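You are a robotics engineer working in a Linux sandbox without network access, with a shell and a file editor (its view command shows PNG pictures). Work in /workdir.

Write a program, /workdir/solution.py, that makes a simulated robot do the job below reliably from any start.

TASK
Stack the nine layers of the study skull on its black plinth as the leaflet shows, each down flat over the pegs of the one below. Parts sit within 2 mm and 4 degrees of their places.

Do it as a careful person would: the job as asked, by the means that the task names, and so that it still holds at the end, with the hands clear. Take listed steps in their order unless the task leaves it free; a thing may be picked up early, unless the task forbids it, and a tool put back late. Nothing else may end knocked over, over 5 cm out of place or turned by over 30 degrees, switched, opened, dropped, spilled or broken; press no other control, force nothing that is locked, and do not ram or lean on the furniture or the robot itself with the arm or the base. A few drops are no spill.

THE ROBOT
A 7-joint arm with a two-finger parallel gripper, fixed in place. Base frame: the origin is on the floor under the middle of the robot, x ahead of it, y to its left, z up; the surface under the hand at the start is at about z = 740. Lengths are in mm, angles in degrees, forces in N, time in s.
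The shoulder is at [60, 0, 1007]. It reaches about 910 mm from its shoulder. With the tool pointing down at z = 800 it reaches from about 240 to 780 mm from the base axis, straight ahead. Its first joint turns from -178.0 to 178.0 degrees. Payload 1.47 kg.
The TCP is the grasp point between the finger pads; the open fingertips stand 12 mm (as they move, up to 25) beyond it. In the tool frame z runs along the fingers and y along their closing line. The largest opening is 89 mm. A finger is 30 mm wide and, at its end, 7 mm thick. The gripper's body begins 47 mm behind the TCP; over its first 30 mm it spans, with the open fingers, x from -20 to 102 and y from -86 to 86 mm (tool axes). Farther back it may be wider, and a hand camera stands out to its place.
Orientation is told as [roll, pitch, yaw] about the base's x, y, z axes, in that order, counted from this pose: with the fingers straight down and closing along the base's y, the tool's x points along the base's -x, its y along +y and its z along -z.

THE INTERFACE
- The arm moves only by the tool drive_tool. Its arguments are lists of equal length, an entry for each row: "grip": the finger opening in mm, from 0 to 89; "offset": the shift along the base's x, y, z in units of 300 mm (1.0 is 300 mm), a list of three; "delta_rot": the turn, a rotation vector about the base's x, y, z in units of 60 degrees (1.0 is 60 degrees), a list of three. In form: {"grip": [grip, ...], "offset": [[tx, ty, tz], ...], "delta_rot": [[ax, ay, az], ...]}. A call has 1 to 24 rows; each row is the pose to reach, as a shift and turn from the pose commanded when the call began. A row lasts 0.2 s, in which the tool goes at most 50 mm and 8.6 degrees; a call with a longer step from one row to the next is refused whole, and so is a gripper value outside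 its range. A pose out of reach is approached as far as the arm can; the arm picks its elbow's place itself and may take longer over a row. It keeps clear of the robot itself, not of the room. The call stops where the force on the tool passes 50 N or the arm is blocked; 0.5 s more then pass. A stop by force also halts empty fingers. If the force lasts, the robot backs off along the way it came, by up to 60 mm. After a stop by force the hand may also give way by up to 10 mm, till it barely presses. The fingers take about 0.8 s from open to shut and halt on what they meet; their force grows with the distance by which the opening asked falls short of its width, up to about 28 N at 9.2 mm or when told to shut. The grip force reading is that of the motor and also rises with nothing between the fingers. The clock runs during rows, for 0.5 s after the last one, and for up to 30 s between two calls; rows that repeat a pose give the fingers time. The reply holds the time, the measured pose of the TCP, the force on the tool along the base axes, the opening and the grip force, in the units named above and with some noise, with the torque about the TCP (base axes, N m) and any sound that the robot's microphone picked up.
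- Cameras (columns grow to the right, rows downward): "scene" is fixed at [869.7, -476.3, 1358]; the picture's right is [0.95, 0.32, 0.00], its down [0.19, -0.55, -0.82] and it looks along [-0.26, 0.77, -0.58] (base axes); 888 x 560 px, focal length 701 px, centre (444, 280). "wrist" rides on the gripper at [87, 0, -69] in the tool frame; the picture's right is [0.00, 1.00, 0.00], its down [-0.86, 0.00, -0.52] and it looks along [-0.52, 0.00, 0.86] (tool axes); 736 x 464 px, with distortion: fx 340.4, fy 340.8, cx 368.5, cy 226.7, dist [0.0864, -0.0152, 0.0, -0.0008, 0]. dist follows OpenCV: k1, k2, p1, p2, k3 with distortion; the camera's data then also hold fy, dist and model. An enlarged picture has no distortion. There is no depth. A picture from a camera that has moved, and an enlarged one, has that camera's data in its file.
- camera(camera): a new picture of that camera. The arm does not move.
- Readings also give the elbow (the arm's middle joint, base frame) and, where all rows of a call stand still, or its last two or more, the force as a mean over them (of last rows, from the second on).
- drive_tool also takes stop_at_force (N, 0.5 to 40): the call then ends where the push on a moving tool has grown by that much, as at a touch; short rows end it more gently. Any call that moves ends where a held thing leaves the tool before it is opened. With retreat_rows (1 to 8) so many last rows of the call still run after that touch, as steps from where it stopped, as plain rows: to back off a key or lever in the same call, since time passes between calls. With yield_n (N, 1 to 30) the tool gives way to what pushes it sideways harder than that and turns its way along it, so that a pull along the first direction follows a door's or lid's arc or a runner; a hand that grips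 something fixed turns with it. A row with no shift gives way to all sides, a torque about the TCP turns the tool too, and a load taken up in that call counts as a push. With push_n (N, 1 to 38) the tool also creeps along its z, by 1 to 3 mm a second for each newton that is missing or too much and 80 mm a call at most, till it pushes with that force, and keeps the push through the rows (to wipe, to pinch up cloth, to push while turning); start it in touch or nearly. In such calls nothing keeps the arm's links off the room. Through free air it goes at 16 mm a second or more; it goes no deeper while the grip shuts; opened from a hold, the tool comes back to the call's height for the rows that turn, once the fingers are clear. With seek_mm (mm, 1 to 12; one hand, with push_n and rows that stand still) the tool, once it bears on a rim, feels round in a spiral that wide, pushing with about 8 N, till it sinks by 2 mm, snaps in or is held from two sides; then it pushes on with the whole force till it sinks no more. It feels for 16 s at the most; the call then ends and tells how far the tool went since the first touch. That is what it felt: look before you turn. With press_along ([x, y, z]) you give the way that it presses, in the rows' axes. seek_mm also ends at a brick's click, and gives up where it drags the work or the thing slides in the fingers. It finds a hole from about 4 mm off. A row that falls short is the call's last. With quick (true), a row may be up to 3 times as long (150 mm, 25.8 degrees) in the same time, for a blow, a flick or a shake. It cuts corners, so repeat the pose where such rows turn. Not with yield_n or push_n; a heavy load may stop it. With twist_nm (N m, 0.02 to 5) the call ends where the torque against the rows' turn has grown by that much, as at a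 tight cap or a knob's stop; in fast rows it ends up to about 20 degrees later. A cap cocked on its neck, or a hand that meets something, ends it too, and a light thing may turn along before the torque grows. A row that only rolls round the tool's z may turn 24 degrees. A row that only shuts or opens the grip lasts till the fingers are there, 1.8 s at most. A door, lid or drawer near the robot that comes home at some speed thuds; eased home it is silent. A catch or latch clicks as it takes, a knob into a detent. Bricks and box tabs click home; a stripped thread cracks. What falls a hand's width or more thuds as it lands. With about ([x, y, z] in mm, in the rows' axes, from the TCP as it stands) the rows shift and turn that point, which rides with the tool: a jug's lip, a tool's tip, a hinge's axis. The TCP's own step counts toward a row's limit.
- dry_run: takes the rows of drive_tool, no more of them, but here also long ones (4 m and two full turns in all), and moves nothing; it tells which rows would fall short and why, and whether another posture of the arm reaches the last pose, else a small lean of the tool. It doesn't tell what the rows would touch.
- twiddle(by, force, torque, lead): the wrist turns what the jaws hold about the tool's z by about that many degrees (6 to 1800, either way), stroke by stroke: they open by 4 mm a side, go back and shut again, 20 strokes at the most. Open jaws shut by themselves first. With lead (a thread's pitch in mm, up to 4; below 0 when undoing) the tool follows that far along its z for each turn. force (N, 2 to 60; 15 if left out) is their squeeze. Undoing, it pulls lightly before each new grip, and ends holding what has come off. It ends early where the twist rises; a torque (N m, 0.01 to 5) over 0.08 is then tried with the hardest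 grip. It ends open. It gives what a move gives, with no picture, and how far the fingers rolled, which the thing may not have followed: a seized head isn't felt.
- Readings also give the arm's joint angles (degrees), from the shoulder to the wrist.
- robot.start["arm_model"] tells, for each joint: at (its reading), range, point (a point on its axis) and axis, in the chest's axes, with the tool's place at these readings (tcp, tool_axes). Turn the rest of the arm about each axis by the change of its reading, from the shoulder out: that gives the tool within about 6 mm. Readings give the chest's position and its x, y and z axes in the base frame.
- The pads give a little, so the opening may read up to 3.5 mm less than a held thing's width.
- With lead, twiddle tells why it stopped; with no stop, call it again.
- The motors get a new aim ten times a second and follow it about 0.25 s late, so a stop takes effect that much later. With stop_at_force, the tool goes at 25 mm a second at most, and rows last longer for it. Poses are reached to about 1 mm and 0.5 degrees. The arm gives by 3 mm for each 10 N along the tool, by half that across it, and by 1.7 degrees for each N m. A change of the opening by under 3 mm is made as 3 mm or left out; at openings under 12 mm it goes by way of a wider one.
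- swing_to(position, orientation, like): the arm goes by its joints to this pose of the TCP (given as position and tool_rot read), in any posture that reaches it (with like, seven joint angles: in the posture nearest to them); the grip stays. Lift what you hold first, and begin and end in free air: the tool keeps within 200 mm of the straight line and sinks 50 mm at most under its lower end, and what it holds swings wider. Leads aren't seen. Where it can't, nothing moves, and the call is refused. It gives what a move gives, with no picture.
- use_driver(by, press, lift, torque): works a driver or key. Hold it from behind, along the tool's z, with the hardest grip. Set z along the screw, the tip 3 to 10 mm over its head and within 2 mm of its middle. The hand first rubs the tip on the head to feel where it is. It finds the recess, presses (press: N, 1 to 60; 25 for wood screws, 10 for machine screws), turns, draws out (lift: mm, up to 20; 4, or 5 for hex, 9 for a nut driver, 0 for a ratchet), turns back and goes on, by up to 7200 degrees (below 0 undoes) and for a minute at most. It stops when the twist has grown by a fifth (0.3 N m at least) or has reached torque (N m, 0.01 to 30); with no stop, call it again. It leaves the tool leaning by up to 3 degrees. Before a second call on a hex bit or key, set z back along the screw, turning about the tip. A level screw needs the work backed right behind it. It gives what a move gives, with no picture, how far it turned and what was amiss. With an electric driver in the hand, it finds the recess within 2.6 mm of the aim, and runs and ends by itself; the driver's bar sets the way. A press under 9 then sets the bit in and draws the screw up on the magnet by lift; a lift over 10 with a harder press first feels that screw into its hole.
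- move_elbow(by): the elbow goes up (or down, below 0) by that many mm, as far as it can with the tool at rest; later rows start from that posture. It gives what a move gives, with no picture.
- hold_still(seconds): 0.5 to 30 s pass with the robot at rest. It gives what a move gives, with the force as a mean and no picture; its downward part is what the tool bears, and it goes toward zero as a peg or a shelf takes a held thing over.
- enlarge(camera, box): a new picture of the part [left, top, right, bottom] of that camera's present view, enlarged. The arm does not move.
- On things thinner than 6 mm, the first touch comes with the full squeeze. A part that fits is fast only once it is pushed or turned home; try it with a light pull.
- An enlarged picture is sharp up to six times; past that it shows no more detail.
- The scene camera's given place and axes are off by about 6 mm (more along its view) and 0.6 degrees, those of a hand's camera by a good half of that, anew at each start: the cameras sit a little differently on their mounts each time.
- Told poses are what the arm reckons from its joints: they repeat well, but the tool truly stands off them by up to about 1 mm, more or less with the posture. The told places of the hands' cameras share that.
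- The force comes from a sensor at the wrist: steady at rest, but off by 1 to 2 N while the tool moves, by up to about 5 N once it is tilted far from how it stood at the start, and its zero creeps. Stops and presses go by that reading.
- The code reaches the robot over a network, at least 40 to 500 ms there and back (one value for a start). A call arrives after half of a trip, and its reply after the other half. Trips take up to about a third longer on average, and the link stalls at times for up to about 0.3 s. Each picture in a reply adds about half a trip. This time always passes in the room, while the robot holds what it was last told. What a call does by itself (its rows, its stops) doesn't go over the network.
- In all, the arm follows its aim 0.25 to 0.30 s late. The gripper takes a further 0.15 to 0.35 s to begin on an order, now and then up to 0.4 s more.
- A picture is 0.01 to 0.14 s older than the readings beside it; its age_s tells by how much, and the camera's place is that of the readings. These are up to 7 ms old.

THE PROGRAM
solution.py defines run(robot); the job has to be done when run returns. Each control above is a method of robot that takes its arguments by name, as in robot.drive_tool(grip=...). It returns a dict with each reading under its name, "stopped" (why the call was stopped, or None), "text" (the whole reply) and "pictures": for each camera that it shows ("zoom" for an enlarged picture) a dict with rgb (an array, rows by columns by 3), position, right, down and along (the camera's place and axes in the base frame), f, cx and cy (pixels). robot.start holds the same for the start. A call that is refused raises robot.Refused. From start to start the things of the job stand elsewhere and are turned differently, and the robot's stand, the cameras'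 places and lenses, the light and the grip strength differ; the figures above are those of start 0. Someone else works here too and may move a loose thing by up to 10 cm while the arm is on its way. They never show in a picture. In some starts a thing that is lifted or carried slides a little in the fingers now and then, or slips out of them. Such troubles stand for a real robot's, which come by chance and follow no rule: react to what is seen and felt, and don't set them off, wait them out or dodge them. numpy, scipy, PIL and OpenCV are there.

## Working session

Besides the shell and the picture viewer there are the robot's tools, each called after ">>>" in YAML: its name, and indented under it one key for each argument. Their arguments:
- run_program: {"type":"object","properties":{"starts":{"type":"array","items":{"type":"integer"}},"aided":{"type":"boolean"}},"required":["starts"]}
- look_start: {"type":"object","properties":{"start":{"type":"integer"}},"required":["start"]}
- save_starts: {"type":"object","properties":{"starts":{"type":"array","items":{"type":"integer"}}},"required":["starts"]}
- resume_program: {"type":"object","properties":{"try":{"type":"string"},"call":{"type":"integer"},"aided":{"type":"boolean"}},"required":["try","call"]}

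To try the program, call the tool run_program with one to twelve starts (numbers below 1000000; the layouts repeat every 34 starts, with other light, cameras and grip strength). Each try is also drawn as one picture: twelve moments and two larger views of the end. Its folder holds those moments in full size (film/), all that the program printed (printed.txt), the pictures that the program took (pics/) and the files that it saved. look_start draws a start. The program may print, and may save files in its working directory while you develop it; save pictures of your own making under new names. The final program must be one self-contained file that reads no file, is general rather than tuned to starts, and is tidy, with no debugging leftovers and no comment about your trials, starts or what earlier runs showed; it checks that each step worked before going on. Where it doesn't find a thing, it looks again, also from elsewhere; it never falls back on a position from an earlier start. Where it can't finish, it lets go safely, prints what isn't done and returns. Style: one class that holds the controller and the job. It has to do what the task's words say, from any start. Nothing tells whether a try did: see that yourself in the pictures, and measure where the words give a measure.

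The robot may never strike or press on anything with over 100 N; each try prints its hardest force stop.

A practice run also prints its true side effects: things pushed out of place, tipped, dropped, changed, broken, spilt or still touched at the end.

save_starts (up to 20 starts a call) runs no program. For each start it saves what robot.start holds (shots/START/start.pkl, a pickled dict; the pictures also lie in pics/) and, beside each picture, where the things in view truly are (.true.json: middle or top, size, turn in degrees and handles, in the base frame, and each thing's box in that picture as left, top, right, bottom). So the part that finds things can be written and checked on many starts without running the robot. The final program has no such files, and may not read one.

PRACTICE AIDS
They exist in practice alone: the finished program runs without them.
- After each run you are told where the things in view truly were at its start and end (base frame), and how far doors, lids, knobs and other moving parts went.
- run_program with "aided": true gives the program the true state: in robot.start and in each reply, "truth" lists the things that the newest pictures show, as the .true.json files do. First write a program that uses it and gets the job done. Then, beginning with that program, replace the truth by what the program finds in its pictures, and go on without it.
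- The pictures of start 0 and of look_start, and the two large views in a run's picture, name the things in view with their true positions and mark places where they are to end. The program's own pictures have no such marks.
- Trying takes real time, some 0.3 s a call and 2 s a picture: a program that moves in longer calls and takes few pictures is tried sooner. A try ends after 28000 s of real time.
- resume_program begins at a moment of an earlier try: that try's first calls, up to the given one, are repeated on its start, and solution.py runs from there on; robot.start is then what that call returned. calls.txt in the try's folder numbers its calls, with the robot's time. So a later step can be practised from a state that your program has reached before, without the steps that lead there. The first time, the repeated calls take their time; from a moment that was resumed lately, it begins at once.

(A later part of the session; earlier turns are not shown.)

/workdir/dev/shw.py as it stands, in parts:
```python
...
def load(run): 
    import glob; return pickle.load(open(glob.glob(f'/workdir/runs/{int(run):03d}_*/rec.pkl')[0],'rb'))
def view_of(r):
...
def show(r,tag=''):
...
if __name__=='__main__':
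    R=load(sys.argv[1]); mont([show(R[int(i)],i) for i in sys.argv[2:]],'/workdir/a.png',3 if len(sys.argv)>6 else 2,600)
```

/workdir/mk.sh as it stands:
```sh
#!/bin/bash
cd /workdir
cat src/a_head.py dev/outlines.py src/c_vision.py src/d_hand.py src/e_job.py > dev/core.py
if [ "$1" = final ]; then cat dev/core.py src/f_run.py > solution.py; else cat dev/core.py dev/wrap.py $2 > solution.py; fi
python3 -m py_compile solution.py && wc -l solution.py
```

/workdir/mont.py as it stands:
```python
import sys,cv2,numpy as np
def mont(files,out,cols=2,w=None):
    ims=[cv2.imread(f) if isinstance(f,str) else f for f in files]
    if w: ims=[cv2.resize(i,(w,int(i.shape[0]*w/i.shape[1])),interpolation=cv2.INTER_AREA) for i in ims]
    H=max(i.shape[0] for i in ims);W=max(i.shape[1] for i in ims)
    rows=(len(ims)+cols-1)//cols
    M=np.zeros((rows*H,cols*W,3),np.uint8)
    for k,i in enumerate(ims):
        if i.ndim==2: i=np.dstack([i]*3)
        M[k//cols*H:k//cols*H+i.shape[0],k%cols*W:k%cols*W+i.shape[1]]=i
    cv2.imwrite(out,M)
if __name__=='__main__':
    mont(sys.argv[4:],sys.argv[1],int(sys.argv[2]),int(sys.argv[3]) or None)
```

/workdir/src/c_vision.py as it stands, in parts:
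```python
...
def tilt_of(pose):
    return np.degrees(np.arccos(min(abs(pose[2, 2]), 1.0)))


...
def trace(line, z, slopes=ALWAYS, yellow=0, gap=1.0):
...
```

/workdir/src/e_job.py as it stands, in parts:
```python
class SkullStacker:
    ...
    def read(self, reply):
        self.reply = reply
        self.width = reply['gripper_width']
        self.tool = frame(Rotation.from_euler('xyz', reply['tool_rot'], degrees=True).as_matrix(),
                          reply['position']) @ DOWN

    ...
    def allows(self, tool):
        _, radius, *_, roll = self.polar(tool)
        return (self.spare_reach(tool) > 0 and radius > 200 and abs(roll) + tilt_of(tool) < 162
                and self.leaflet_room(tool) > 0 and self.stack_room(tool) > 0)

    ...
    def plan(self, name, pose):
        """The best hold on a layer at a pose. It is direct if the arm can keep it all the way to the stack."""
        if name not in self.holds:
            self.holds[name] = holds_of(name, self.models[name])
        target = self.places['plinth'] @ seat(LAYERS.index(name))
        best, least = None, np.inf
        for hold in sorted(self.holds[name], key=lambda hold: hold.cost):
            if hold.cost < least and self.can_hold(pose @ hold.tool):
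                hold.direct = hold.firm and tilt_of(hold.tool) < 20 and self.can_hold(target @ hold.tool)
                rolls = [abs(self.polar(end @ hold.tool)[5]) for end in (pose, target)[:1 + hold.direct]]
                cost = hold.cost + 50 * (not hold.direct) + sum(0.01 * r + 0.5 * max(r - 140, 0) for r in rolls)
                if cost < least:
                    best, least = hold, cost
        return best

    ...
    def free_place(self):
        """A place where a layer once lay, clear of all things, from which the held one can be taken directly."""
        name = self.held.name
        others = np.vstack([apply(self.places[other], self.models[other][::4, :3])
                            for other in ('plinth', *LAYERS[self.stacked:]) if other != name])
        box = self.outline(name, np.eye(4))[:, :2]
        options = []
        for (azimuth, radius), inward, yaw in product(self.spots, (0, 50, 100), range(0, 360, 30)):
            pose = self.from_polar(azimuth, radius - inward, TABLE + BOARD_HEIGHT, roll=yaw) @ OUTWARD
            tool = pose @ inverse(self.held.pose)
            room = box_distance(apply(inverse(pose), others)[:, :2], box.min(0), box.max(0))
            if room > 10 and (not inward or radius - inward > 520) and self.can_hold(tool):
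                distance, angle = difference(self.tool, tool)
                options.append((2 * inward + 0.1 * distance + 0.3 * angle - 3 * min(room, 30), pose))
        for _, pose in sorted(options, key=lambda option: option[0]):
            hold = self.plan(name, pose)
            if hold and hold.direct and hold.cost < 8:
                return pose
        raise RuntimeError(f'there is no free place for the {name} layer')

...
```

```bash
cd /workdir && python3 - <<'E'
p='src/e_job.py'; s=open(p).read()
s=s.replace("abs(roll) + tilt_of(tool) < 162","abs(roll) + tilt_of(tool) < 168")
s=s.replace("""                cost = hold.cost + 50 * (not hold.direct) + sum(0.01 * r + 0.5 * max(r - 140, 0) for r in rolls)
                if cost < least:
                    best, least = hold, cost
""","""                hold.effort = hold.cost + 50 * (not hold.direct) + sum(0.01 * r + 0.5 * max(r - 140, 0) for r in rolls)
                if hold.effort < least:
                    best, least = hold, hold.effort
""")
s=s.replace("if hold and hold.direct and hold.cost < 8:","if hold and hold.effort < 10:")
s=s.replace("""                options.append((2 * inward + 0.1 * distance + 0.3 * angle - 3 * min(room, 30), pose))""","""                cost = 2 * inward + max(radius - 640, 0) + 0.1 * distance + 0.3 * angle - 3 * min(room, 30)
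                options.append((cost, pose))""")
open(p,'w').write(s)
E
./mk.sh && python3 dev/t_plan.py | grep -n RELAY | cut -c1-200; nproc
```

```text
1079 solution.py
1:0 ['upper teeth:RELAY bar p36 roll35 to r620 d198 turn5 0.7s', 'cheek:p16 c16 roll28,19']
2:1 ['upper teeth:RELAY bar p36 roll40 to r635 d199 turn9 0.1s', 'cheek:p8 c11 roll13,13']
3:2 ['upper teeth:RELAY bar p8 roll-6 to r558 d230 turn37 0.1s', 'forehead:p16 c16 roll-39,-19']
6:5 ['upper teeth:RELAY bar p36 roll-9 to r588 d250 turn37 0.1s', 'cheek:RELAY bar p8 roll30 to r588 d170 turn9 0.2s']
8:7 ['lower teeth:p8 c15 roll-48,11', 'upper teeth:RELAY PEG p24 roll1 to r499 d243 turn43 0.1s']
11:10 ['lower teeth:RELAY bar p24 roll-7 to r435 d414 turn8 0.1s']
16:15 ['lower teeth:RELAY bar p8 roll-6 to r652 d0 turn156 0.2s', 'upper teeth:RELAY bar p30 roll54 to r556 d245 turn20 0.2s']
20:19 ['upper teeth:RELAY PEG p30 roll9 to r588 d235 turn7 0.1s', 'eye:RELAY bar p0 roll1 to r444 d0 turn29 0.2s']
21:20 ['upper teeth:RELAY bar p30 roll51 to r530 d273 turn23 0.2s']
22:21 ['upper teeth:RELAY PEG p30 roll-4 to r566 d259 turn16 0.1s', 'eye:p0 c9 roll-7,-168']
23:22 ['lower teeth:RELAY bar p0 roll5 to r525 d0 turn54 0.1s', 'upper teeth:RELAY bar p16 roll49 to r564 d198 turn6 0.1s', 'eye:RELAY bar p0 roll9 to r328 d0 turn21 0.2s']
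24:23 ['forehead:RELAY bar p0 roll5 to r612 d0 turn25 0.2s']
25:24 ['lower teeth:RELAY bar p24 roll-15 to r565 d428 turn8 0.1s', 'upper teeth:RELAY bar p24 roll24 to r565 d248 turn7 0.2s']
28:27 ['upper teeth:RELAY bar p24 roll35 to r594 d198 turn5 0.2s', 'crown?']
31:30 ['upper teeth:RELAY PEG p24 roll-0 to r563 d493 turn4 0.1s']
32:31 ['upper teeth:RELAY bar p36 roll54 to r619 d199 turn4 0.1s']
33:32 ['upper teeth:RELAY bar p30 roll-54 to r556 d267 turn76 0.1s']
34:33 ['forehead:RELAY PEG p24 roll6 to r632 d170 turn11 0.1s']
2
```

>>> run_program:
  starts: [0,1,7,19]
  aided: true

```text
start 0: the program ran to its end; ended at 474 s after 247 calls; force stops 0; side effects: none; picture: runs/011_start0/film.png
truly, at the start (base frame, mm): skull plinth middle [637.0, 255.0, 751.0], turned -47.0 degrees; chin layer middle [667.0, 85.0, 757.0], turned -47.0 degrees; lower teeth layer middle [512.0, 467.0, 757.0], turned -58.0 degrees; upper teeth layer middle [873.0, 115.0, 757.0], turned -47.0 degrees; cheek layer middle [796.0, 204.0, 757.0], turned -47.0 degrees; eye layer middle [387.0, 245.0, 757.0], turned 46.0 degrees; brow layer middle [744.0, -4.0, 757.0], turned -47.0 degrees; forehead layer middle [430.0, 593.0, 757.0], turned -23.0 degrees; dome layer middle [215.0, 418.0, 754.0], turned -77.0 degrees; crown layer middle [340.0, 515.0, 762.0], turned 30.0 degrees; skull board middle [392.0, 415.0, 744.0], turned -43.0 degrees; layer board middle [771.0, 101.0, 744.0], turned -47.0 degrees
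truly, at the end (base frame, mm): skull plinth middle [637.0, 255.0, 751.0], turned -47.0 degrees; chin layer middle [636.0, 254.0, 765.0], turned -47.0 degrees; lower teeth layer middle [642.0, 259.0, 776.0], turned -47.0 degrees; upper teeth layer middle [646.0, 263.0, 787.0], turned -47.0 degrees; cheek layer middle [650.0, 266.0, 799.0], turned -47.0 degrees; eye layer middle [651.0, 268.0, 810.0], turned -48.0 degrees; brow layer middle [650.0, 267.0, 821.0], turned -47.0 degrees; forehead layer middle [653.0, 269.0, 832.0], turned -47.0 degrees; dome layer middle [651.0, 267.0, 842.0], turned -47.0 degrees; crown layer middle [645.0, 262.0, 860.0], turned -46.0 degrees; layer board middle [771.0, 101.0, 744.0], turned -47.0 degrees; skull leaflet middle [818.0, 498.0, 873.0], turned -40.0 degrees; skull board middle [392.0, 415.0, 744.0], turned -43.0 degrees
Trouble: the upper teeth layer has slipped out of the fingers.
Trouble: the eye layer has slipped out of the fingers.
Trouble: the brow layer has slipped out of the fingers.
All nine layers are stacked.
real 549 calls 247 clock 474.0

start 1: the program ran to its end; ended at 539 s after 273 calls; force stops 0; side effects: none; picture: runs/011_start1/film.png
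truly, at the start (base frame, mm): skull plinth middle [606.0, 258.0, 751.0], turned 128.0 degrees; chin layer middle [683.0, 75.0, 757.0], turned -44.0 degrees; lower teeth layer middle [493.0, 450.0, 757.0], turned -44.0 degrees; upper teeth layer middle [888.0, 116.0, 757.0], turned -44.0 degrees; cheek layer middle [802.0, 205.0, 757.0], turned 118.0 degrees; eye layer middle [393.0, 293.0, 757.0], turned 122.0 degrees; brow layer middle [753.0, -37.0, 757.0], turned -68.0 degrees; forehead layer middle [425.0, 593.0, 757.0], turned -123.0 degrees; dome layer middle [254.0, 387.0, 756.0], turned -164.0 degrees; crown layer middle [357.0, 485.0, 762.0], turned 32.0 degrees
truly, at the end (base frame, mm): skull plinth middle [606.0, 258.0, 751.0], turned 128.0 degrees; chin layer middle [607.0, 258.0, 765.0], turned 128.0 degrees; lower teeth layer middle [601.0, 253.0, 776.0], turned 128.0 degrees; upper teeth layer middle [597.0, 250.0, 787.0], turned 128.0 degrees; cheek layer middle [594.0, 247.0, 799.0], turned 128.0 degrees; eye layer middle [592.0, 245.0, 810.0], turned 128.0 degrees; brow layer middle [592.0, 245.0, 821.0], turned 128.0 degrees; forehead layer middle [589.0, 243.0, 832.0], turned 129.0 degrees; dome layer middle [591.0, 245.0, 842.0], turned 129.0 degrees; crown layer middle [597.0, 249.0, 860.0], turned 130.0 degrees; layer board middle [787.0, 97.0, 744.0], turned -44.0 degrees; skull leaflet middle [833.0, 479.0, 873.0], turned -43.0 degrees; skull board middle [390.0, 430.0, 744.0], turned -44.0 degrees
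Trouble: the fingers did not get hold of the upper teeth layer.
Trouble: the forehead layer has slipped out of the fingers.
All nine layers are stacked.
real 617 calls 273 clock 539.0

start 7: the program ran to its end; ended at 536 s after 289 calls; force stops 0; side effects: none; picture: runs/011_start7/film.png
truly, at the start (base frame, mm): skull plinth middle [500.0, -203.0, 751.0], turned -103.0 degrees; chin layer middle [387.0, -369.0, 757.0], turned -89.0 degrees; lower teeth layer middle [587.0, -32.0, 757.0], turned -144.0 degrees; upper teeth layer middle [593.0, -512.0, 757.0], turned 145.0 degrees; cheek layer middle [563.0, -367.0, 757.0], turned -89.0 degrees; eye layer middle [362.0, -26.0, 757.0], turned 151.0 degrees; brow layer middle [384.0, -487.0, 757.0], turned -89.0 degrees; forehead layer middle [581.0, 186.0, 755.0], turned -78.0 degrees; dome layer middle [333.0, 107.0, 756.0], turned -90.0 degrees; crown layer middle [362.0, 210.0, 754.0], turned -130.0 degrees; layer board middle [476.0, -427.0, 744.0], turned -89.0 degrees; skull leaflet middle [790.0, -163.0, 873.0], turned -87.0 degrees; skull board middle [455.0, 48.0, 744.0], turned -90.0 degrees
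truly, at the end (base frame, mm): skull plinth middle [500.0, -203.0, 751.0], turned -103.0 degrees; chin layer middle [498.0, -203.0, 765.0], turned -103.0 degrees; lower teeth layer middle [506.0, -205.0, 776.0], turned -103.0 degrees; upper teeth layer middle [510.0, -206.0, 787.0], turned -103.0 degrees; cheek layer middle [515.0, -207.0, 799.0], turned -103.0 degrees; eye layer middle [518.0, -208.0, 810.0], turned -103.0 degrees; brow layer middle [517.0, -208.0, 821.0], turned -102.0 degrees; forehead layer middle [520.0, -209.0, 832.0], turned -102.0 degrees; dome layer middle [517.0, -208.0, 842.0], turned -102.0 degrees; crown layer middle [510.0, -206.0, 860.0], turned -102.0 degrees; skull leaflet middle [790.0, -163.0, 873.0], turned -87.0 degrees; layer board middle [476.0, -427.0, 744.0], turned -89.0 degrees; skull board middle [455.0, 48.0, 744.0], turned -90.0 degrees
Trouble: the chin layer does not go over the pegs.
Trouble: the fingers did not get hold of the crown layer.
All nine layers are stacked.
real 641 calls 289 clock 536.4

start 19: the program ran to its end; ended at 202 s after 73 calls; force stops 0; side effects: none; picture: runs/011_start19/film.png
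truly, at the start (base frame, mm): skull plinth middle [626.0, 287.0, 751.0], turned -65.0 degrees; chin layer middle [638.0, 57.0, 757.0], turned -45.0 degrees; lower teeth layer middle [524.0, 448.0, 757.0], turned -30.0 degrees; upper teeth layer middle [877.0, 82.0, 757.0], turned 163.0 degrees; cheek layer middle [763.0, 182.0, 757.0], turned -45.0 degrees; eye layer middle [393.0, 276.0, 757.0], turned 131.0 degrees; brow layer middle [744.0, -33.0, 757.0], turned -150.0 degrees; forehead layer middle [505.0, 592.0, 754.0], turned -46.0 degrees; dome layer middle [268.0, 377.0, 756.0], turned 98.0 degrees; crown layer middle [329.0, 499.0, 762.0], turned -69.0 degrees; skull board middle [397.0, 410.0, 744.0], turned -47.0 degrees
truly, at the end (base frame, mm): skull plinth middle [626.0, 287.0, 751.0], turned -65.0 degrees; chin layer middle [625.0, 287.0, 765.0], turned -65.0 degrees; lower teeth layer middle [523.0, 449.0, 757.0], turned -30.0 degrees; upper teeth layer middle [877.0, 82.0, 757.0], turned 163.0 degrees; cheek layer middle [763.0, 182.0, 757.0], turned -45.0 degrees; eye layer middle [393.0, 276.0, 757.0], turned 131.0 degrees; brow layer middle [744.0, -33.0, 757.0], turned -150.0 degrees; forehead layer middle [505.0, 592.0, 754.0], turned -46.0 degrees; dome layer middle [268.0, 377.0, 756.0], turned 98.0 degrees; crown layer middle [329.0, 499.0, 762.0], turned -69.0 degrees; skull board middle [397.0, 410.0, 744.0], turned -47.0 degrees; skull leaflet middle [842.0, 413.0, 873.0], turned -43.0 degrees; yellow t-shirt middle [246.0, 718.0, 775.0], its own corners (two of the hem, then the upper outer ends) [[186.0, 743.0, 741.0], [255.0, 740.0, 741.0], [311.0, 637.0, 742.0], [235.0, 673.0, 741.0]], the middle of its top edge [242.0, 692.0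, 817.0], 17% lying open
Trouble: there is no free place for the lower teeth layer.
Trouble: there is no free place for the lower teeth layer.
Trouble: there is no free place for the lower teeth layer.
Trouble: there is no free place for the lower teeth layer.
Trouble: there is no free place for the lower teeth layer.
Giving up. Not stacked: lower teeth, upper teeth, cheek, eye, brow, forehead, dome, crown.
real 193 calls 73 clock 201.4
```

```bash
cd /workdir && ls runs/011_start0 runs/011_start0/film && cat > tr.sh <<'E'
#!/bin/bash
# tr.sh RUN_start : trace without the plain calls
grep -v "^   \." /workdir/runs/$1/trace.txt | cut -c1-${2:-170}
E
chmod +x tr.sh && ./tr.sh 011_start0
```

```text
runs/011_start0:
calls.txt
film
film.png
pics
printed.txt
rec.pkl
solution.py
trace.txt

runs/011_start0/film:
00_0s.png
01_29s.png
02_57s.png
03_79s.png
04_106s.png
05_135s.png
06_160s.png
07_199s.png
08_249s.png
09_310s.png
10_386s.png
11_474s.png
SURVEY {'plint': 0.78, 'chin': 0.93, 'lower': 0.95, 'upper': 0.93, 'cheek': 0.97, 'eye': 1.0, 'brow': 0.94, 'foreh': 0.98, 'dome': 0.5, 'crown': 0.94}
SURVEY {'plint': 0.78, 'chin': 0.93, 'lower': 0.95, 'upper': 0.93, 'cheek': 0.97, 'eye': 1.0, 'brow': 0.94, 'foreh': 0.98, 'dome': 0.5, 'crown': 0.94}
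SURVEY {'plint': 0.78, 'chin': 0.93, 'lower': 0.95, 'upper': 0.93, 'cheek': 0.97, 'eye': 1.0, 'brow': 0.94, 'foreh': 0.98, 'dome': 0.93, 'crown': 0.94}
LEAFLET [757.66, 414.99, 754.21][25.5, -56.74, 44.23]
 M 0 sight eye sup 0.99 sc 0.99 vs guess [0.87, -0.47, -1.22][-0.85, 0.67, -0.12] z 742.09 tilt 0.60
 M 1 sight eye sup 0.96 sc 0.96 vs guess [-3.07, -1.52, 1.09][0.2, -0.45, -0.01] z 743.21 tilt 0.17
 M 2 sight eye sup 0.94 sc 0.94 vs guess [0.07, 4.16, -0.23][0.01, -0.18, -0.1] z 742.99 tilt 0.12
 M 3 sight eye sup 0.96 sc 0.96 vs guess [1.48, -5.18, 0.51][-0.11, 0.21, 0.08] z 743.49 tilt 0.17
 M 4 sight eye sup 0.99 sc 0.99 vs guess [3.75, 1.26, -0.38][-0.2, -0.16, -0.02] z 743.10 tilt 0.20
 M 5 sight eye sup 0.94 sc 0.94 vs guess [-0.82, 4.26, 0.1][0.08, -0.07, 0.01] z 743.19 tilt 0.14
MOUNT [-1.6, 0.55, -5.69][0.12, 0.2, 0.05]
PICK chin
 M 6 sight chin sup 0.98 sc 0.98 vs guess [0.01, 1.77, 3.37][1.23, 0.61, 0.22] z 748.37 tilt 0.23
 HOLD x 22 pitch 0 open 86 cost 0.0 firm True direct True r/roll [601.  36.]
 feel_down left 0.17 xy [ 0.56 -0.3 ]
 M 7 measure_held chin sup 0.97 sc 0.83 vs guess [-0.42, 0.15, -0.19][-0.08, 0.05, 0.08] z 814.79 tilt 0.60
 M 8 measure_stack plinth sup 0.82 sc 0.44 vs guess [-1.44, 1.82, 1.36][-0.0, -0.01, 0.12] z 755.99 tilt 0.01
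 pegs vs nominal [0.0, 0.0, 0.0][0.0, 0.0, -0.0]
 M 9 measure_held chin sup 0.98 sc 0.84 vs guess [-0.08, 0.2, 0.12][0.09, -0.08, 0.04] z 767.23 tilt 0.19
 feel_down left 2.47 xy [0.14 0.34]
 M 10 is_seated chin sup 0.97 sc 0.97 vs guess [-0.17, -0.22, 0.38][0.16, -0.01, 0.15] z 756.37 tilt 0.16
PICK lower teeth
 M 11 sight lower teeth sup 1.00 sc 0.53 vs guess [-1.0, 0.03, 4.12][-0.04, 0.82, -0.16] z 748.44 tilt 0.09
 HOLD x -16.5 pitch 8 open 18 cost 15.2 firm True direct True r/roll [673. -14.]
 feel_down left -0.46 xy [-0.26 -0.32]
 M 12 measure_held lower teeth sup 0.83 sc 0.32 vs guess [0.2, 0.72, -2.45][0.54, 3.72, 0.37] z 824.14 tilt 3.58
 M 13 measure_stack chin sup 0.98 sc 0.98 vs guess [-0.06, 0.04, 0.23][0.09, -0.12, 0.17] z 756.22 tilt 0.15
 pegs vs nominal [-0.06, 0.01, 0.23][0.0, 0.0, 0.17]
 M 14 measure_held lower teeth sup 0.96 sc 0.37 vs guess [-0.26, 0.01, 0.23][0.02, 0.01, -0.01] z 778.21 tilt 0.16
 feel_down left 2.23 xy [0.63 0.35]
 M 15 is_seated lower teeth sup 0.94 sc 0.94 vs guess [-0.54, 0.09, -0.03][0.15, -0.08, -0.25] z 767.39 tilt 0.17
PICK upper teeth
 M 16 sight upper teeth sup 0.94 sc 0.59 vs guess [0.44, 1.12, 5.61][0.54, 0.63, 0.34] z 747.88 tilt 0.24
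 HOLD x -14 pitch 36 open 20 cost 36.0 firm True direct False r/roll [817.  35.]
 feel_down left 0.01 xy [ 0.09 -0.37]
SET ASIDE
TROUBLE
LOCATE upper teeth
 M 17 locate upper teeth sup 0.91 sc 0.91 vs guess [17.78, 10.48, 3.99][0.03, -0.12, -141.58] z 747.99 tilt 0.10
 M 18 locate upper teeth sup 0.91 sc 0.91 vs guess [17.79, 10.48, -8.0][0.03, -0.12, -141.58] z 748.00 tilt 0.10
 located [689.43, 101.53, 748.0][0.03, -0.12, -141.58]
PICK upper teeth
 M 19 sight upper teeth sup 0.94 sc 0.64 vs guess [-0.08, 0.14, 0.32][0.02, -0.09, 0.08] z 748.32 tilt 0.15
 HOLD x -20.0 pitch 0 open 20 cost 1.8 firm True direct True r/roll [655.  28.]
 feel_down left -0.35 xy [-0.13 -0.5 ]
 M 20 measure_held upper teeth sup 0.86 sc 0.41 vs guess [0.15, -0.11, -0.45][0.04, -0.09, 0.13] z 838.24 tilt 0.26
 M 21 measure_stack lower teeth sup 0.95 sc 0.95 vs guess [-0.68, 0.04, 0.47][0.1, -0.1, -0.06] z 767.66 tilt 0.14
 pegs vs nominal [-0.68, 0.03, 0.47][0.0, 0.0, -0.06]
 M 22 measure_held upper teeth sup 0.88 sc 0.41 vs guess [-0.43, 0.11, -0.55][-0.19, 1.58, 0.08] z 788.79 tilt 1.50
 feel_down left 2.04 xy [0.14 0.03]
 M 23 is_seated upper teeth sup 0.92 sc 0.92 vs guess [0.61, 0.09, -0.43][0.15, -0.11, -0.1] z 778.43 tilt 0.19
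PICK cheek
 M 24 sight cheek sup 0.99 sc 0.74 vs guess [0.04, 0.97, 5.35][0.41, 0.51, 0.08] z 748.21 tilt 0.06
 HOLD x -4 pitch 16 open 22 cost 16.0 firm True direct True r/roll [762.  27.]
 feel_down left 0.06 xy [-0.28 -0.39]
 M 25 measure_held cheek sup 0.94 sc 0.58 vs guess [-0.07, -0.22, -0.29][0.11, -0.0, -0.11] z 850.20 tilt 0.29
 M 26 measure_stack upper teeth sup 0.92 sc 0.88 vs guess [-0.15, 0.5, 0.17][0.09, -0.11, -0.15] z 778.57 tilt 0.14
 pegs vs nominal [-0.15, 0.53, 0.17][0.0, 0.0, -0.15]
 M 27 measure_held cheek sup 0.99 sc 0.61 vs guess [0.26, -0.03, 0.15][-0.06, -0.07, 0.11] z 800.68 tilt 0.29
 feel_down left 2.01 xy [-0.08 -0.09]
 M 28 is_seated cheek sup 0.90 sc 0.90 vs guess [0.11, -0.57, 0.07][0.12, -0.15, 0.12] z 789.84 tilt 0.19
PICK eye
 M 29 sight eye sup 0.97 sc 0.82 vs guess [-1.64, -2.42, 4.97][0.21, 0.11, 0.02] z 748.16 tilt 0.10
 HOLD x -12 pitch 0 open 24 cost 0.0 firm True direct True r/roll [408. 100.]
 feel_down left 0.16 xy [0.27 0.24]
TROUBLE
LOCATE eye
 M 30 locate eye sup 0.94 sc 0.94 vs guess [-22.76, -13.68, 1.47][0.16, 6.39, -84.22] z 745.47 tilt 5.84
 M 31 locate eye sup 0.94 sc 0.94 vs guess [-22.76, -13.68, -10.52][0.17, 6.39, -84.22] z 745.48 tilt 5.83
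 located [466.08, 280.26, 745.47][0.16, 6.39, -84.22]
PICK eye
 M 32 sight eye sup 0.98 sc 0.81 vs guess [0.0, -0.01, 0.24][0.08, -0.17, 0.05] z 745.70 tilt 5.66
 HOLD x -12 pitch 0 open 24 cost 0.0 firm True direct True r/roll [500.  60.]
 feel_down left 0.58 xy [-0.39  0.9 ]
 M 33 measure_held eye sup 0.72 sc 0.47 vs guess [0.2, -0.37, 0.18][0.04, 0.0, 0.04] z 860.68 tilt 0.32
 M 34 measure_stack cheek sup 0.96 sc 0.90 vs guess [-0.05, 0.14, 0.47][0.03, -0.05, 0.02] z 790.06 tilt 0.05
 pegs vs nominal [-0.05, 0.15, 0.47][0.0, 0.0, 0.02]
 M 35 measure_held eye sup 0.77 sc 0.50 vs guess [-0.39, -0.22, -0.06][0.04, 0.05, -0.05] z 812.10 tilt 0.27
 feel_down left 2.06 xy [ 0.7  -0.06]
 M 36 is_seated eye sup 0.95 sc 0.95 vs guess [-0.35, -0.15, -0.42][0.05, -0.1, 0.12] z 800.84 tilt 0.11
PICK brow
 M 37 sight brow sup 0.98 sc 0.81 vs guess [0.8, 2.04, 4.07][0.71, 0.2, 0.11] z 748.17 tilt 0.17
 HOLD x 0 pitch 0 open 24 cost 0.0 firm True direct True r/roll [684.  43.]
 feel_down left 0.36 xy [-0.26  0.63]
TROUBLE
LOCATE brow
 M 38 locate brow sup 0.90 sc 0.90 vs guess [19.83, -57.43, 4.35][0.12, -0.16, -136.95] z 748.35 tilt 0.16
 M 39 locate brow sup 0.90 sc 0.90 vs guess [19.84, -57.43, -7.63][0.14, -0.14, -136.95] z 748.37 tilt 0.15
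 M 40 locate brow sup 0.90 sc 0.90 vs guess [19.85, -57.42, -19.61][0.15, -0.13, -136.95] z 748.39 tilt 0.16
 M 41 locate brow sup 0.90 sc 0.90 vs guess [19.85, -57.41, -31.6][0.17, -0.13, -136.95] z 748.40 tilt 0.16
 M 42 locate brow NONE
 M 43 locate brow NONE
 M 44 locate brow NONE
 M 45 locate brow NONE
 located [720.86, 94.1, 748.4][0.17, -0.13, -136.95]
PICK brow
 M 46 sight brow sup 0.99 sc 0.85 vs guess [0.11, 0.01, -0.23][0.0, -0.2, -0.01] z 748.18 tilt 0.19
 HOLD x 0 pitch 0 open 24 cost 0.0 firm True direct True r/roll [667.  35.]
 feel_down left 0.16 xy [ 0.12 -0.41]
 M 47 measure_held brow sup 0.67 sc 0.46 vs guess [-0.49, -0.1, -4.72][0.12, -0.23, 0.23] z 867.26 tilt 0.06
 M 48 measure_stack eye sup 0.98 sc 0.98 vs guess [-0.73, -0.03, 0.45][0.04, -0.02, 0.18] z 801.24 tilt 0.05
 pegs vs nominal [-0.73, -0.06, 0.45][0.0, 0.0, 0.18]
 M 49 measure_held brow sup 0.78 sc 0.53 vs guess [0.18, -0.02, -0.09][0.06, -0.03, -0.09] z 823.18 tilt 0.03
 feel_down left 1.62 xy [0.55 0.3 ]
 M 50 is_seated brow sup 0.92 sc 0.92 vs guess [0.46, 0.96, -0.36][0.15, 0.03, -0.35] z 812.08 tilt 0.15
PICK forehead
 M 51 sight forehead sup 0.99 sc 0.83 vs guess [0.23, 1.09, 5.73][0.34, 0.66, -0.4] z 748.09 tilt 0.15
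 HOLD x -14 pitch 0 open 24 cost 0.0 firm True direct True r/roll [698.   9.]
 feel_down left -0.15 xy [-0.14 -0.13]
 M 52 measure_held forehead sup 0.84 sc 0.48 vs guess [-0.25, -0.57, 0.56][0.01, 0.14, 0.12] z 884.09 tilt 0.28
 M 53 measure_stack brow sup 0.94 sc 0.94 vs guess [-0.13, 0.67, 0.31][0.08, -0.08, -0.11] z 812.30 tilt 0.11
 pegs vs nominal [-0.13, 0.65, 0.31][0.0, 0.0, -0.11]
 M 54 measure_held forehead sup 0.93 sc 0.53 vs guess [0.02, 0.35, -0.03][0.06, -0.04, -0.07] z 834.22 tilt 0.23
 feel_down left 1.73 xy [ 0.24 -0.12]
 M 55 is_seated forehead sup 0.93 sc 0.93 vs guess [0.17, -0.52, -0.32][0.22, -0.13, 0.25] z 823.18 tilt 0.25
PICK dome
 M 56 sight dome sup 1.00 sc 0.87 vs guess [-0.95, -0.28, 5.86][0.01, -0.92, 0.58] z 746.34 tilt 8.59
 HOLD x 9.3 pitch 0 open 18 cost 6.1 firm True direct True r/roll [442. -58.]
 feel_down left 0.06 xy [0.43 0.06]
 M 57 measure_held dome sup 0.87 sc 0.50 vs guess [0.18, 0.56, 0.17][-0.09, 0.02, -0.34] z 894.82 tilt 0.21
 M 58 measure_stack forehead sup 0.99 sc 0.99 vs guess [-0.16, 0.86, 0.21][0.06, -0.05, 0.16] z 823.40 tilt 0.08
 pegs vs nominal [-0.16, 0.83, 0.21][0.0, 0.0, 0.16]
 M 59 measure_held dome sup 0.86 sc 0.50 vs guess [0.08, -0.42, -0.05][-0.02, -0.09, -0.07] z 845.38 tilt 0.20
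 feel_down left 1.76 xy [ 0.22 -0.25]
 M 60 is_seated dome sup 0.98 sc 0.98 vs guess [-0.18, -0.22, -0.51][0.1, -0.14, 0.04] z 834.09 tilt 0.17
PICK crown
 M 61 sight crown sup 0.99 sc 0.99 vs guess [-0.31, 0.82, 3.46][0.66, 0.01, 0.41] z 747.61 tilt 0.35
 HOLD x -1.8 pitch 0 open 28 cost 0.0 firm True direct True r/roll [585.  28.]
 feel_down left 0.33 xy [-0.03  0.14]
 M 62 measure_held crown sup 0.92 sc 0.70 vs guess [-0.15, 0.04, -0.08][0.28, 0.11, 0.09] z 906.42 tilt 0.15
 M 63 measure_stack dome sup 0.99 sc 0.99 vs guess [-0.2, 0.14, -0.68][0.01, -0.04, 0.11] z 833.71 tilt 0.04
 pegs vs nominal [-0.2, 0.16, -0.68][0.0, 0.0, 0.11]
 M 64 measure_held crown sup 0.73 sc 0.55 vs guess [0.31, 0.1, 0.09][-0.09, -0.45, 0.07] z 856.12 tilt 0.69
 feel_down left 1.71 xy [ 0.31 -0.31]
 M 65 is_seated crown sup 1.00 sc 1.00 vs guess [0.44, 0.32, -0.02][-0.0, -0.0, -0.0] z 844.89 tilt 0.00
 M 66 is_seated crown sup 1.00 sc 1.00 vs guess [0.09, 1.15, -0.02][0.0, -0.0, -0.0] z 844.89 tilt 0.00
```

```bash
cd /workdir && ./tr.sh 011_start19 | head -40; echo ----; ./tr.sh 011_start7 | sed -n '1,200p' | grep -v "SURVEY" | head -75
```

```text
SURVEY {'plint': 0.62, 'chin': 0.95, 'lower': 0.93, 'upper': 0.5, 'cheek': 0.95, 'eye': 0.94, 'brow': 0.59, 'foreh': 0.97, 'dome': 1.0, 'crown': 0.88}
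SURVEY {'plint': 0.75, 'chin': 0.95, 'lower': 0.93, 'upper': 0.75, 'cheek': 0.95, 'eye': 0.94, 'brow': 0.73, 'foreh': 0.97, 'dome': 1.0, 'crown': 0.9}
SURVEY {'plint': 0.75, 'chin': 0.95, 'lower': 0.93, 'upper': 0.75, 'cheek': 0.95, 'eye': 0.94, 'brow': 0.73, 'foreh': 0.97, 'dome': 1.0, 'crown': 0.9}
SURVEY {'plint': 0.75, 'chin': 0.95, 'lower': 0.93, 'upper': 0.89, 'cheek': 0.95, 'eye': 0.94, 'brow': 0.73, 'foreh': 0.97, 'dome': 1.0, 'crown': 0.9}
SURVEY {'plint': 0.75, 'chin': 0.95, 'lower': 0.93, 'upper': 0.89, 'cheek': 0.95, 'eye': 0.94, 'brow': 0.73, 'foreh': 0.97, 'dome': 1.0, 'crown': 0.9}
SURVEY {'plint': 0.75, 'chin': 0.95, 'lower': 0.93, 'upper': 0.89, 'cheek': 0.95, 'eye': 0.94, 'brow': 0.73, 'foreh': 0.97, 'dome': 1.0, 'crown': 0.9}
SURVEY {'plint': 0.75, 'chin': 0.95, 'lower': 0.93, 'upper': 0.89, 'cheek': 0.95, 'eye': 0.94, 'brow': 0.73, 'foreh': 0.97, 'dome': 1.0, 'crown': 0.9}
LEAFLET [767.55, 346.73, 754.91][24.9, -56.5, 42.55]
 M 0 sight eye sup 0.96 sc 0.96 vs guess [-1.38, -2.66, -3.52][-2.0, 0.55, -0.14] z 744.34 tilt 0.53
 M 1 sight eye sup 0.95 sc 0.92 vs guess [-3.75, 1.2, -0.28][-0.24, -0.4, -0.02] z 744.09 tilt 0.12
 M 2 sight eye sup 0.94 sc 0.94 vs guess [0.2, 4.48, 0.3][-0.26, 0.23, -0.01] z 744.41 tilt 0.26
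 M 3 sight eye sup 0.96 sc 0.96 vs guess [1.13, -4.88, -0.06][0.37, -0.1, 0.03] z 744.35 tilt 0.25
 M 4 sight eye sup 0.96 sc 0.94 vs guess [3.28, 0.38, 0.17][0.01, 0.19, -0.06] z 744.52 tilt 0.39
 M 5 sight eye sup 0.96 sc 0.96 vs guess [0.05, 4.32, -0.44][-0.21, 0.17, -0.01] z 744.09 tilt 0.48
MOUNT [-3.25, 1.01, -1.88][-0.13, -0.06, 0.15]
PICK chin
 M 6 sight chin sup 0.98 sc 0.98 vs guess [2.78, -0.43, 0.84][0.2, 0.15, -0.33] z 746.70 tilt 0.21
 HOLD x 22 pitch 0 open 86 cost 0.0 firm True direct True r/roll [570.  40.]
 feel_down left 0.22 xy [ 0.34 -0.86]
 M 7 measure_held chin sup 0.91 sc 0.78 vs guess [-0.11, 0.53, 0.07][0.1, -0.04, 0.19] z 814.88 tilt 0.45
 M 8 measure_stack plinth sup 0.81 sc 0.47 vs guess [-0.47, -2.92, -1.29][0.01, -0.1, -0.5] z 754.53 tilt 0.10
 pegs vs nominal [0.0, -0.0, 0.0][0.0, 0.0, 0.0]
 M 9 measure_held chin sup 0.98 sc 0.83 vs guess [-0.53, -0.36, 0.08][-0.0, -0.02, 0.02] z 765.86 tilt 0.27
 feel_down left 2.4 xy [ 0.52 -0.19]
 M 10 is_seated chin sup 0.97 sc 0.97 vs guess [-0.03, -0.1, 0.12][-0.0, -0.13, 0.08] z 754.65 tilt 0.13
PICK lower teeth
 M 11 sight lower teeth sup 0.99 sc 0.86 vs guess [0.5, -1.55, -0.48][0.35, 0.84, -0.13] z 746.35 tilt 0.14
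 HOLD x -16.5 pitch 0 open 18 cost 5.1 firm True direct False r/roll [ 671. -165.]
 feel_down left 0.79 xy [0.12 0.27]
SET ASIDE
TROUBLE
SET ASIDE
TROUBLE
SET ASIDE
TROUBLE
SET ASIDE
TROUBLE
SET ASIDE
SET ASIDE
 feel_down left 10.35 xy [0.2 0.4]
----
LEAFLET [688.56, -182.53, 756.19][0.94, -60.35, 1.92]
 M 0 sight lower teeth sup 0.97 sc 0.97 vs guess [3.3, -3.81, 2.59][-0.46, 0.21, 0.11] z 746.83 tilt 0.25
 M 1 sight lower teeth sup 0.99 sc 0.99 vs guess [-0.96, 0.33, 0.01][0.35, -0.21, 0.32] z 746.84 tilt 0.49
 M 2 sight lower teeth sup 0.98 sc 0.98 vs guess [-1.76, 2.71, -0.29][-0.59, -0.45, -0.02] z 746.58 tilt 0.46
 M 3 sight lower teeth sup 0.98 sc 0.98 vs guess [2.65, -1.99, -0.03][0.62, 0.74, 0.02] z 746.57 tilt 0.60
 M 4 sight lower teeth sup 0.99 sc 0.99 vs guess [2.11, 1.51, -0.87][-0.58, 0.25, -0.05] z 745.70 tilt 0.53
 M 5 sight lower teeth sup 0.98 sc 0.98 vs guess [-1.66, 2.69, 0.33][-0.65, -0.48, 0.01] z 746.04 tilt 0.71
MOUNT [4.39, 1.14, -1.67][-0.06, -0.67, 0.09]
PICK chin
 M 6 sight chin sup 0.99 sc 0.99 vs guess [-0.34, -1.78, 0.87][0.38, 1.0, -0.21] z 748.37 tilt 0.15
 HOLD x 22 pitch 0 open 86 cost 0.0 firm True direct True r/roll [485.  50.]
 feel_down left -0.0 xy [0.68 0.65]
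 M 7 measure_held chin sup 0.92 sc 0.79 vs guess [-0.38, -0.29, -0.13][-0.12, -0.07, -0.22] z 818.91 tilt 2.23
 M 8 measure_stack plinth sup 0.71 sc 0.39 vs guess [0.16, -3.01, -1.83][-0.03, 0.02, -0.09] z 758.09 tilt 0.04
 pegs vs nominal [0.0, 0.0, 0.0][0.0, 0.0, 0.0]
 M 9 measure_held chin sup 0.97 sc 0.84 vs guess [-0.31, -0.17, -2.63][0.55, 0.48, -0.14] z 766.30 tilt 0.68
 feel_down left 7.18 xy [ 0.6  -0.05]
 M 10 measure_held chin sup 0.87 sc 0.75 vs guess [0.42, -0.04, 0.1][-0.02, -0.01, -0.08] z 819.51 tilt 0.46
 M 11 measure_stack plinth sup 0.69 sc 0.40 vs guess [0.12, 0.03, 0.33][-0.03, -0.01, -0.03] z 758.42 tilt 0.03
 pegs vs nominal [0.0, -0.0, 0.0][0.0, 0.0, 0.0]
 M 12 measure_held chin sup 0.97 sc 0.84 vs guess [0.01, -0.01, -0.08][0.04, 0.06, 0.12] z 768.99 tilt 0.34
 feel_down left 6.85 xy [ 0.39 -0.42]
 M 13 measure_held chin sup 0.87 sc 0.74 vs guess [-0.46, 0.06, -0.05][-0.0, 0.07, -0.03] z 819.12 tilt 0.23
 M 14 measure_stack plinth sup 0.69 sc 0.40 vs guess [-0.53, -0.45, 0.03][-0.03, 0.01, 0.05] z 758.44 tilt 0.03
 pegs vs nominal [0.0, 0.0, 0.0][0.0, 0.0, 0.0]
 M 15 measure_held chin sup 0.97 sc 0.83 vs guess [0.41, 0.11, 0.05][0.03, 0.09, 0.03] z 769.85 tilt 0.34
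 feel_down left 6.67 xy [ 0.63 -0.06]
TROUBLE
SET ASIDE
 feel_down left 12.6 xy [-0.1 -0.8]
PICK chin
 M 16 sight chin sup 0.99 sc 0.99 vs guess [-0.53, 0.11, -0.13][0.49, 0.27, -0.01] z 748.47 tilt 0.13
 HOLD x 22 pitch 0 open 86 cost 0.0 firm True direct True r/roll [483.  31.]
 feel_down left -0.11 xy [-0.21 -0.32]
 M 17 measure_held chin sup 0.87 sc 0.75 vs guess [-0.13, 0.37, 0.03][-0.12, -0.09, 0.09] z 817.80 tilt 0.62
 M 18 measure_stack plinth sup 0.78 sc 0.46 vs guess [2.52, 3.0, -2.64][-0.1, -0.03, -0.05] z 755.81 tilt 0.10
 pegs vs nominal [0.0, 0.0, 0.0][0.0, 0.0, 0.0]
 M 19 measure_held chin sup 0.97 sc 0.84 vs guess [0.02, -0.3, -0.09][0.12, 0.07, 0.02] z 766.48 tilt 0.43
 feel_down left 2.32 xy [0.57 0.35]
 M 20 is_seated chin sup 0.97 sc 0.97 vs guess [-0.2, -0.34, 0.66][0.08, -0.02, 0.36] z 756.47 tilt 0.08
PICK lower teeth
 M 21 sight lower teeth sup 1.00 sc 0.53 vs guess [-1.11, -3.07, 2.59][0.57, -0.07, -0.42] z 748.67 tilt 0.14
 HOLD x -16.5 pitch 8 open 18 cost 15.2 firm True direct True r/roll [545. -48.]
 feel_down left -0.17 xy [-0.08  0.15]
 M 22 measure_held lower teeth sup 0.93 sc 0.31 vs guess [-0.13, -0.13, -0.09][0.14, -0.08, 0.17] z 827.15 tilt 0.44
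 M 23 measure_stack chin sup 0.99 sc 0.99 vs guess [0.23, -0.29, 0.53][0.02, -0.09, 0.37] z 756.33 tilt 0.09
 pegs vs nominal [0.23, -0.36, 0.53][0.0, 0.0, 0.37]
 M 24 measure_held lower teeth sup 0.97 sc 0.33 vs guess [0.16, -0.25, 0.27][0.03, -0.03, -0.08] z 778.89 tilt 0.18
 feel_down left 2.3 xy [ 0.18 -0.26]
 M 25 is_seated lower teeth sup 0.96 sc 0.96 vs guess [-0.13, 0.75, 0.2][0.03, -0.07, -0.61] z 767.73 tilt 0.07
PICK upper teeth
 M 26 sight upper teeth sup 0.97 sc 0.58 vs guess [1.34, 1.45, 1.74][0.2, -0.67, -0.09] z 748.98 tilt 0.19
 HOLD x -30 pitch 24 open 18 cost 68.8 firm False direct False r/roll [746.   1.]
 feel_down left -0.14 xy [-0.04  0.06]
SET ASIDE
 feel_down left 12.54 xy [ 0.4 -0.9]
PICK upper teeth
 M 27 sight upper teeth sup 0.96 sc 0.66 vs guess [-1.12, 0.46, -0.11][-0.21, 0.11, -0.22] z 748.48 tilt 0.24
 HOLD x -20.0 pitch 0 open 20 cost 1.8 firm True direct True r/roll [ 491. -118.]
 feel_down left 0.34 xy [ 0.08 -0.37]
 M 28 measure_held upper teeth sup 0.86 sc 0.41 vs guess [-0.25, -0.69, -0.05][-0.06, -0.14, -0.16] z 838.08 tilt 0.20
 M 29 measure_stack lower teeth sup 0.95 sc 0.95 vs guess [0.46, 0.22, 0.65][-0.02, -0.08, -0.22] z 767.66 tilt 0.08
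 pegs vs nominal [0.46, 0.18, 0.65][0.0, 0.0, -0.22]
 M 30 measure_held upper teeth sup 0.91 sc 0.43 vs guess [-0.52, 0.1, -1.19][0.01, 1.93, -0.03] z 788.43 tilt 1.84
 feel_down left 1.91 xy [ 0.26 -0.16]
 M 31 is_seated upper teeth sup 0.94 sc 0.94 vs guess [-0.47, 0.03, -0.41][0.02, -0.05, 0.1] z 778.44 tilt 0.05
PICK cheek
 M 32 sight cheek sup 0.98 sc 0.75 vs guess [0.95, -1.91, 2.04][-0.6, 0.1, -0.11] z 748.72 tilt 0.09
 HOLD x -4 pitch 0 open 22 cost 0.0 firm True direct True r/roll [629.  36.]
 feel_down left 0.32 xy [0.34 0.11]
 M 33 measure_held cheek sup 0.75 sc 0.44 vs guess [0.09, -0.22, -0.4][-0.01, -0.08, 0.05] z 849.53 tilt 0.38
 M 34 measure_stack upper teeth sup 0.95 sc 0.89 vs guess [0.66, 0.18, 0.43][-0.01, -0.08, -0.11] z 778.64 tilt 0.08
 pegs vs nominal [0.66, 0.2, 0.43][0.0, 0.0, -0.11]
 M 35 measure_held cheek sup 0.90 sc 0.53 vs guess [-0.2, -0.23, -0.05][0.01, 0.04, -0.04] z 800.55 tilt 0.11
 feel_down left 2.02 xy [ 0.26 -0.54]
```

```bash
cd /workdir && python3 - <<'E'
p='dev/shw.py'; s=open(p).read()
s=s.replace("""    import glob; return pickle.load(open(glob.glob(f'/workdir/runs/{int(run):03d}_*/rec.pkl')[0],'rb'))""","""    import glob; a,_,b=str(run).partition('.'); return pickle.load(open(glob.glob(f'/workdir/runs/{int(a):03d}_start{b or "*"}/rec.pkl')[0],'rb'))""")
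s=s.replace("""    R=load(sys.argv[1]); mont([show(R[int(i)],i) for i in sys.argv[2:]],'/workdir/a.png',3 if len(sys.argv)>6 else 2,600)""","""    ims=[]
    for a in sys.argv[1:]:
        if '.' in a: R=load(a); run=a
        else: ims.append(show(R[int(a)],run+':'+a))
    mont(ims,'/workdir/a.png',3 if len(ims)>4 else 2,600 if len(ims)>4 else 736)""")
open(p,'w').write(s)
E
python3 dev/shw.py 11.7 8 18 11.0 8 33 47 11.19 8 && ./tr.sh 011_start7 | tail -22 && ./tr.sh 011_start1 | grep -B4 -A12 TROUBLE
```

```text
PICK crown
 M 57 sight crown sup 0.99 sc 0.97 vs guess [0.04, 1.43, 1.29][0.91, -0.66, -0.24] z 739.64 tilt 0.29
 HOLD x -1.8 pitch 0 open 28 cost 0.0 firm True direct True r/roll [368. -76.]
   T moved crown [362.0, 210.0, 754.0] -130.0 -> [350.0, 288.0, 754.0] -132.0 0
 feel_down left 0.0 xy [ 0.37 -0.73]
TROUBLE
PICK crown
 M 58 sight crown NONE
LOCATE crown
 M 59 locate crown sup 0.95 sc 0.95 vs guess [-12.43, 79.25, -4.8][-0.12, -0.37, 137.73] z 739.20 tilt 0.30
 M 60 locate crown sup 0.95 sc 0.95 vs guess [-12.42, 79.25, -16.75][-0.14, -0.36, 137.73] z 739.25 tilt 0.30
 located [347.74, 291.15, 739.2][-0.12, -0.37, 137.73]
 M 61 sight crown sup 0.99 sc 0.98 vs guess [-0.54, 0.45, 0.56][0.19, -0.26, -0.24] z 739.76 tilt 0.30
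 HOLD x -1.8 pitch 0 open 28 cost 50.0 firm True direct True r/roll [409. -87.]
 feel_down left -0.41 xy [0.65 0.16]
 M 62 measure_held crown sup 0.87 sc 0.66 vs guess [0.16, -0.44, 0.17][-0.08, 0.3, -0.02] z 906.13 tilt 0.23
 M 63 measure_stack dome sup 0.97 sc 0.97 vs guess [0.61, 0.92, 0.75][-0.02, -0.02, -0.03] z 834.95 tilt 0.03
 pegs vs nominal [0.61, 0.91, 0.75][0.0, 0.0, -0.03]
 M 64 measure_held crown sup 0.72 sc 0.55 vs guess [-0.61, -0.24, 0.14][0.22, 0.21, -0.26] z 857.36 tilt 0.43
 feel_down left 1.57 xy [0.38 0.43]
 M 65 is_seated crown sup 1.00 sc 1.00 vs guess [-1.14, -0.71, -0.03][-0.0, -0.0, 0.0] z 846.12 tilt 0.00
 M 66 is_seated crown sup 1.00 sc 1.00 vs guess [-0.8, -1.82, -0.03][0.0, -0.0, 0.0] z 846.12 tilt 0.00
PICK upper teeth
 M 16 sight upper teeth sup 0.95 sc 0.76 vs guess [1.22, 2.09, -1.17][0.27, 0.19, 0.34] z 742.77 tilt 0.30
 HOLD x 24.0 pitch 36 open 22 cost 48.2 firm True direct False r/roll [801.  40.]
 feel_down left 9.11 xy [ 0.42 -0.09]
TROUBLE
PICK upper teeth
 M 17 sight upper teeth sup 0.95 sc 0.69 vs guess [0.36, 0.86, -0.04][0.15, -0.03, -0.12] z 742.73 tilt 0.21
 HOLD x 8 pitch 30 open 18 cost 76.6 firm False direct False r/roll [824.  -2.]
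 feel_down left 0.57 xy [ 0.22 -0.16]
SET ASIDE
 feel_down left 8.17 xy [ 0.5 -0.6]
PICK upper teeth
 M 18 sight upper teeth sup 0.96 sc 0.82 vs guess [0.27, 0.49, 0.41][-0.3, -0.82, 0.37] z 744.63 tilt 0.54
 HOLD x -20.0 pitch 0 open 20 cost 1.8 firm True direct True r/roll [ 647. -151.]
 feel_down left 0.57 xy [0.18 0.21]
 M 19 measure_held upper teeth sup 0.82 sc 0.57 vs guess [-0.08, -0.74, 0.57][0.03, 0.07, 0.26] z 834.98 tilt 0.23
 M 20 measure_stack lower teeth sup 0.99 sc 0.87 vs guess [0.7, -0.35, 0.29][-0.11, 0.19, -0.05] z 764.06 tilt 0.22
--
PICK forehead
 M 41 sight forehead sup 0.98 sc 0.82 vs guess [-4.66, 4.03, -1.4][0.28, 0.29, 0.29] z 743.98 tilt 0.49
 HOLD x -14 pitch 0 open 24 cost 0.0 firm True direct True r/roll [694.  88.]
 feel_down left 0.59 xy [-0.37 -0.47]
TROUBLE
LOCATE forehead
 M 42 locate forehead sup 0.97 sc 0.97 vs guess [-9.68, 30.52, -0.57][-0.09, 0.51, 76.8] z 743.43 tilt 0.48
 M 43 locate forehead sup 0.97 sc 0.97 vs guess [-9.68, 30.52, -12.55][-0.09, 0.5, 76.8] z 743.45 tilt 0.47
 located [502.77, 439.64, 743.43][-0.09, 0.51, 76.8]
PICK forehead
 M 44 sight forehead sup 1.00 sc 0.85 vs guess [0.09, -0.05, 0.76][0.14, -0.13, -0.13] z 744.19 tilt 0.47
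 HOLD x -14 pitch 0 open 24 cost 0.0 firm True direct True r/roll [612.  33.]
 feel_down left 0.38 xy [ 0.48 -0.19]
 M 45 measure_held forehead sup 0.89 sc 0.56 vs guess [0.35, -0.8, 0.09][-0.22, -0.13, 0.4] z 879.65 tilt 0.15
 M 46 measure_stack brow sup 0.96 sc 0.96 vs guess [0.98, -1.66, -0.18][0.03, 0.23, 0.01] z 808.39 tilt 0.23
 pegs vs nominal [0.98, -1.66, -0.18][0.0, 0.0, 0.01]
 M 47 measure_held forehead sup 0.93 sc 0.58 vs guess [0.15, 0.46, -0.36][0.05, -0.09, -0.08] z 830.39 tilt 0.47
```

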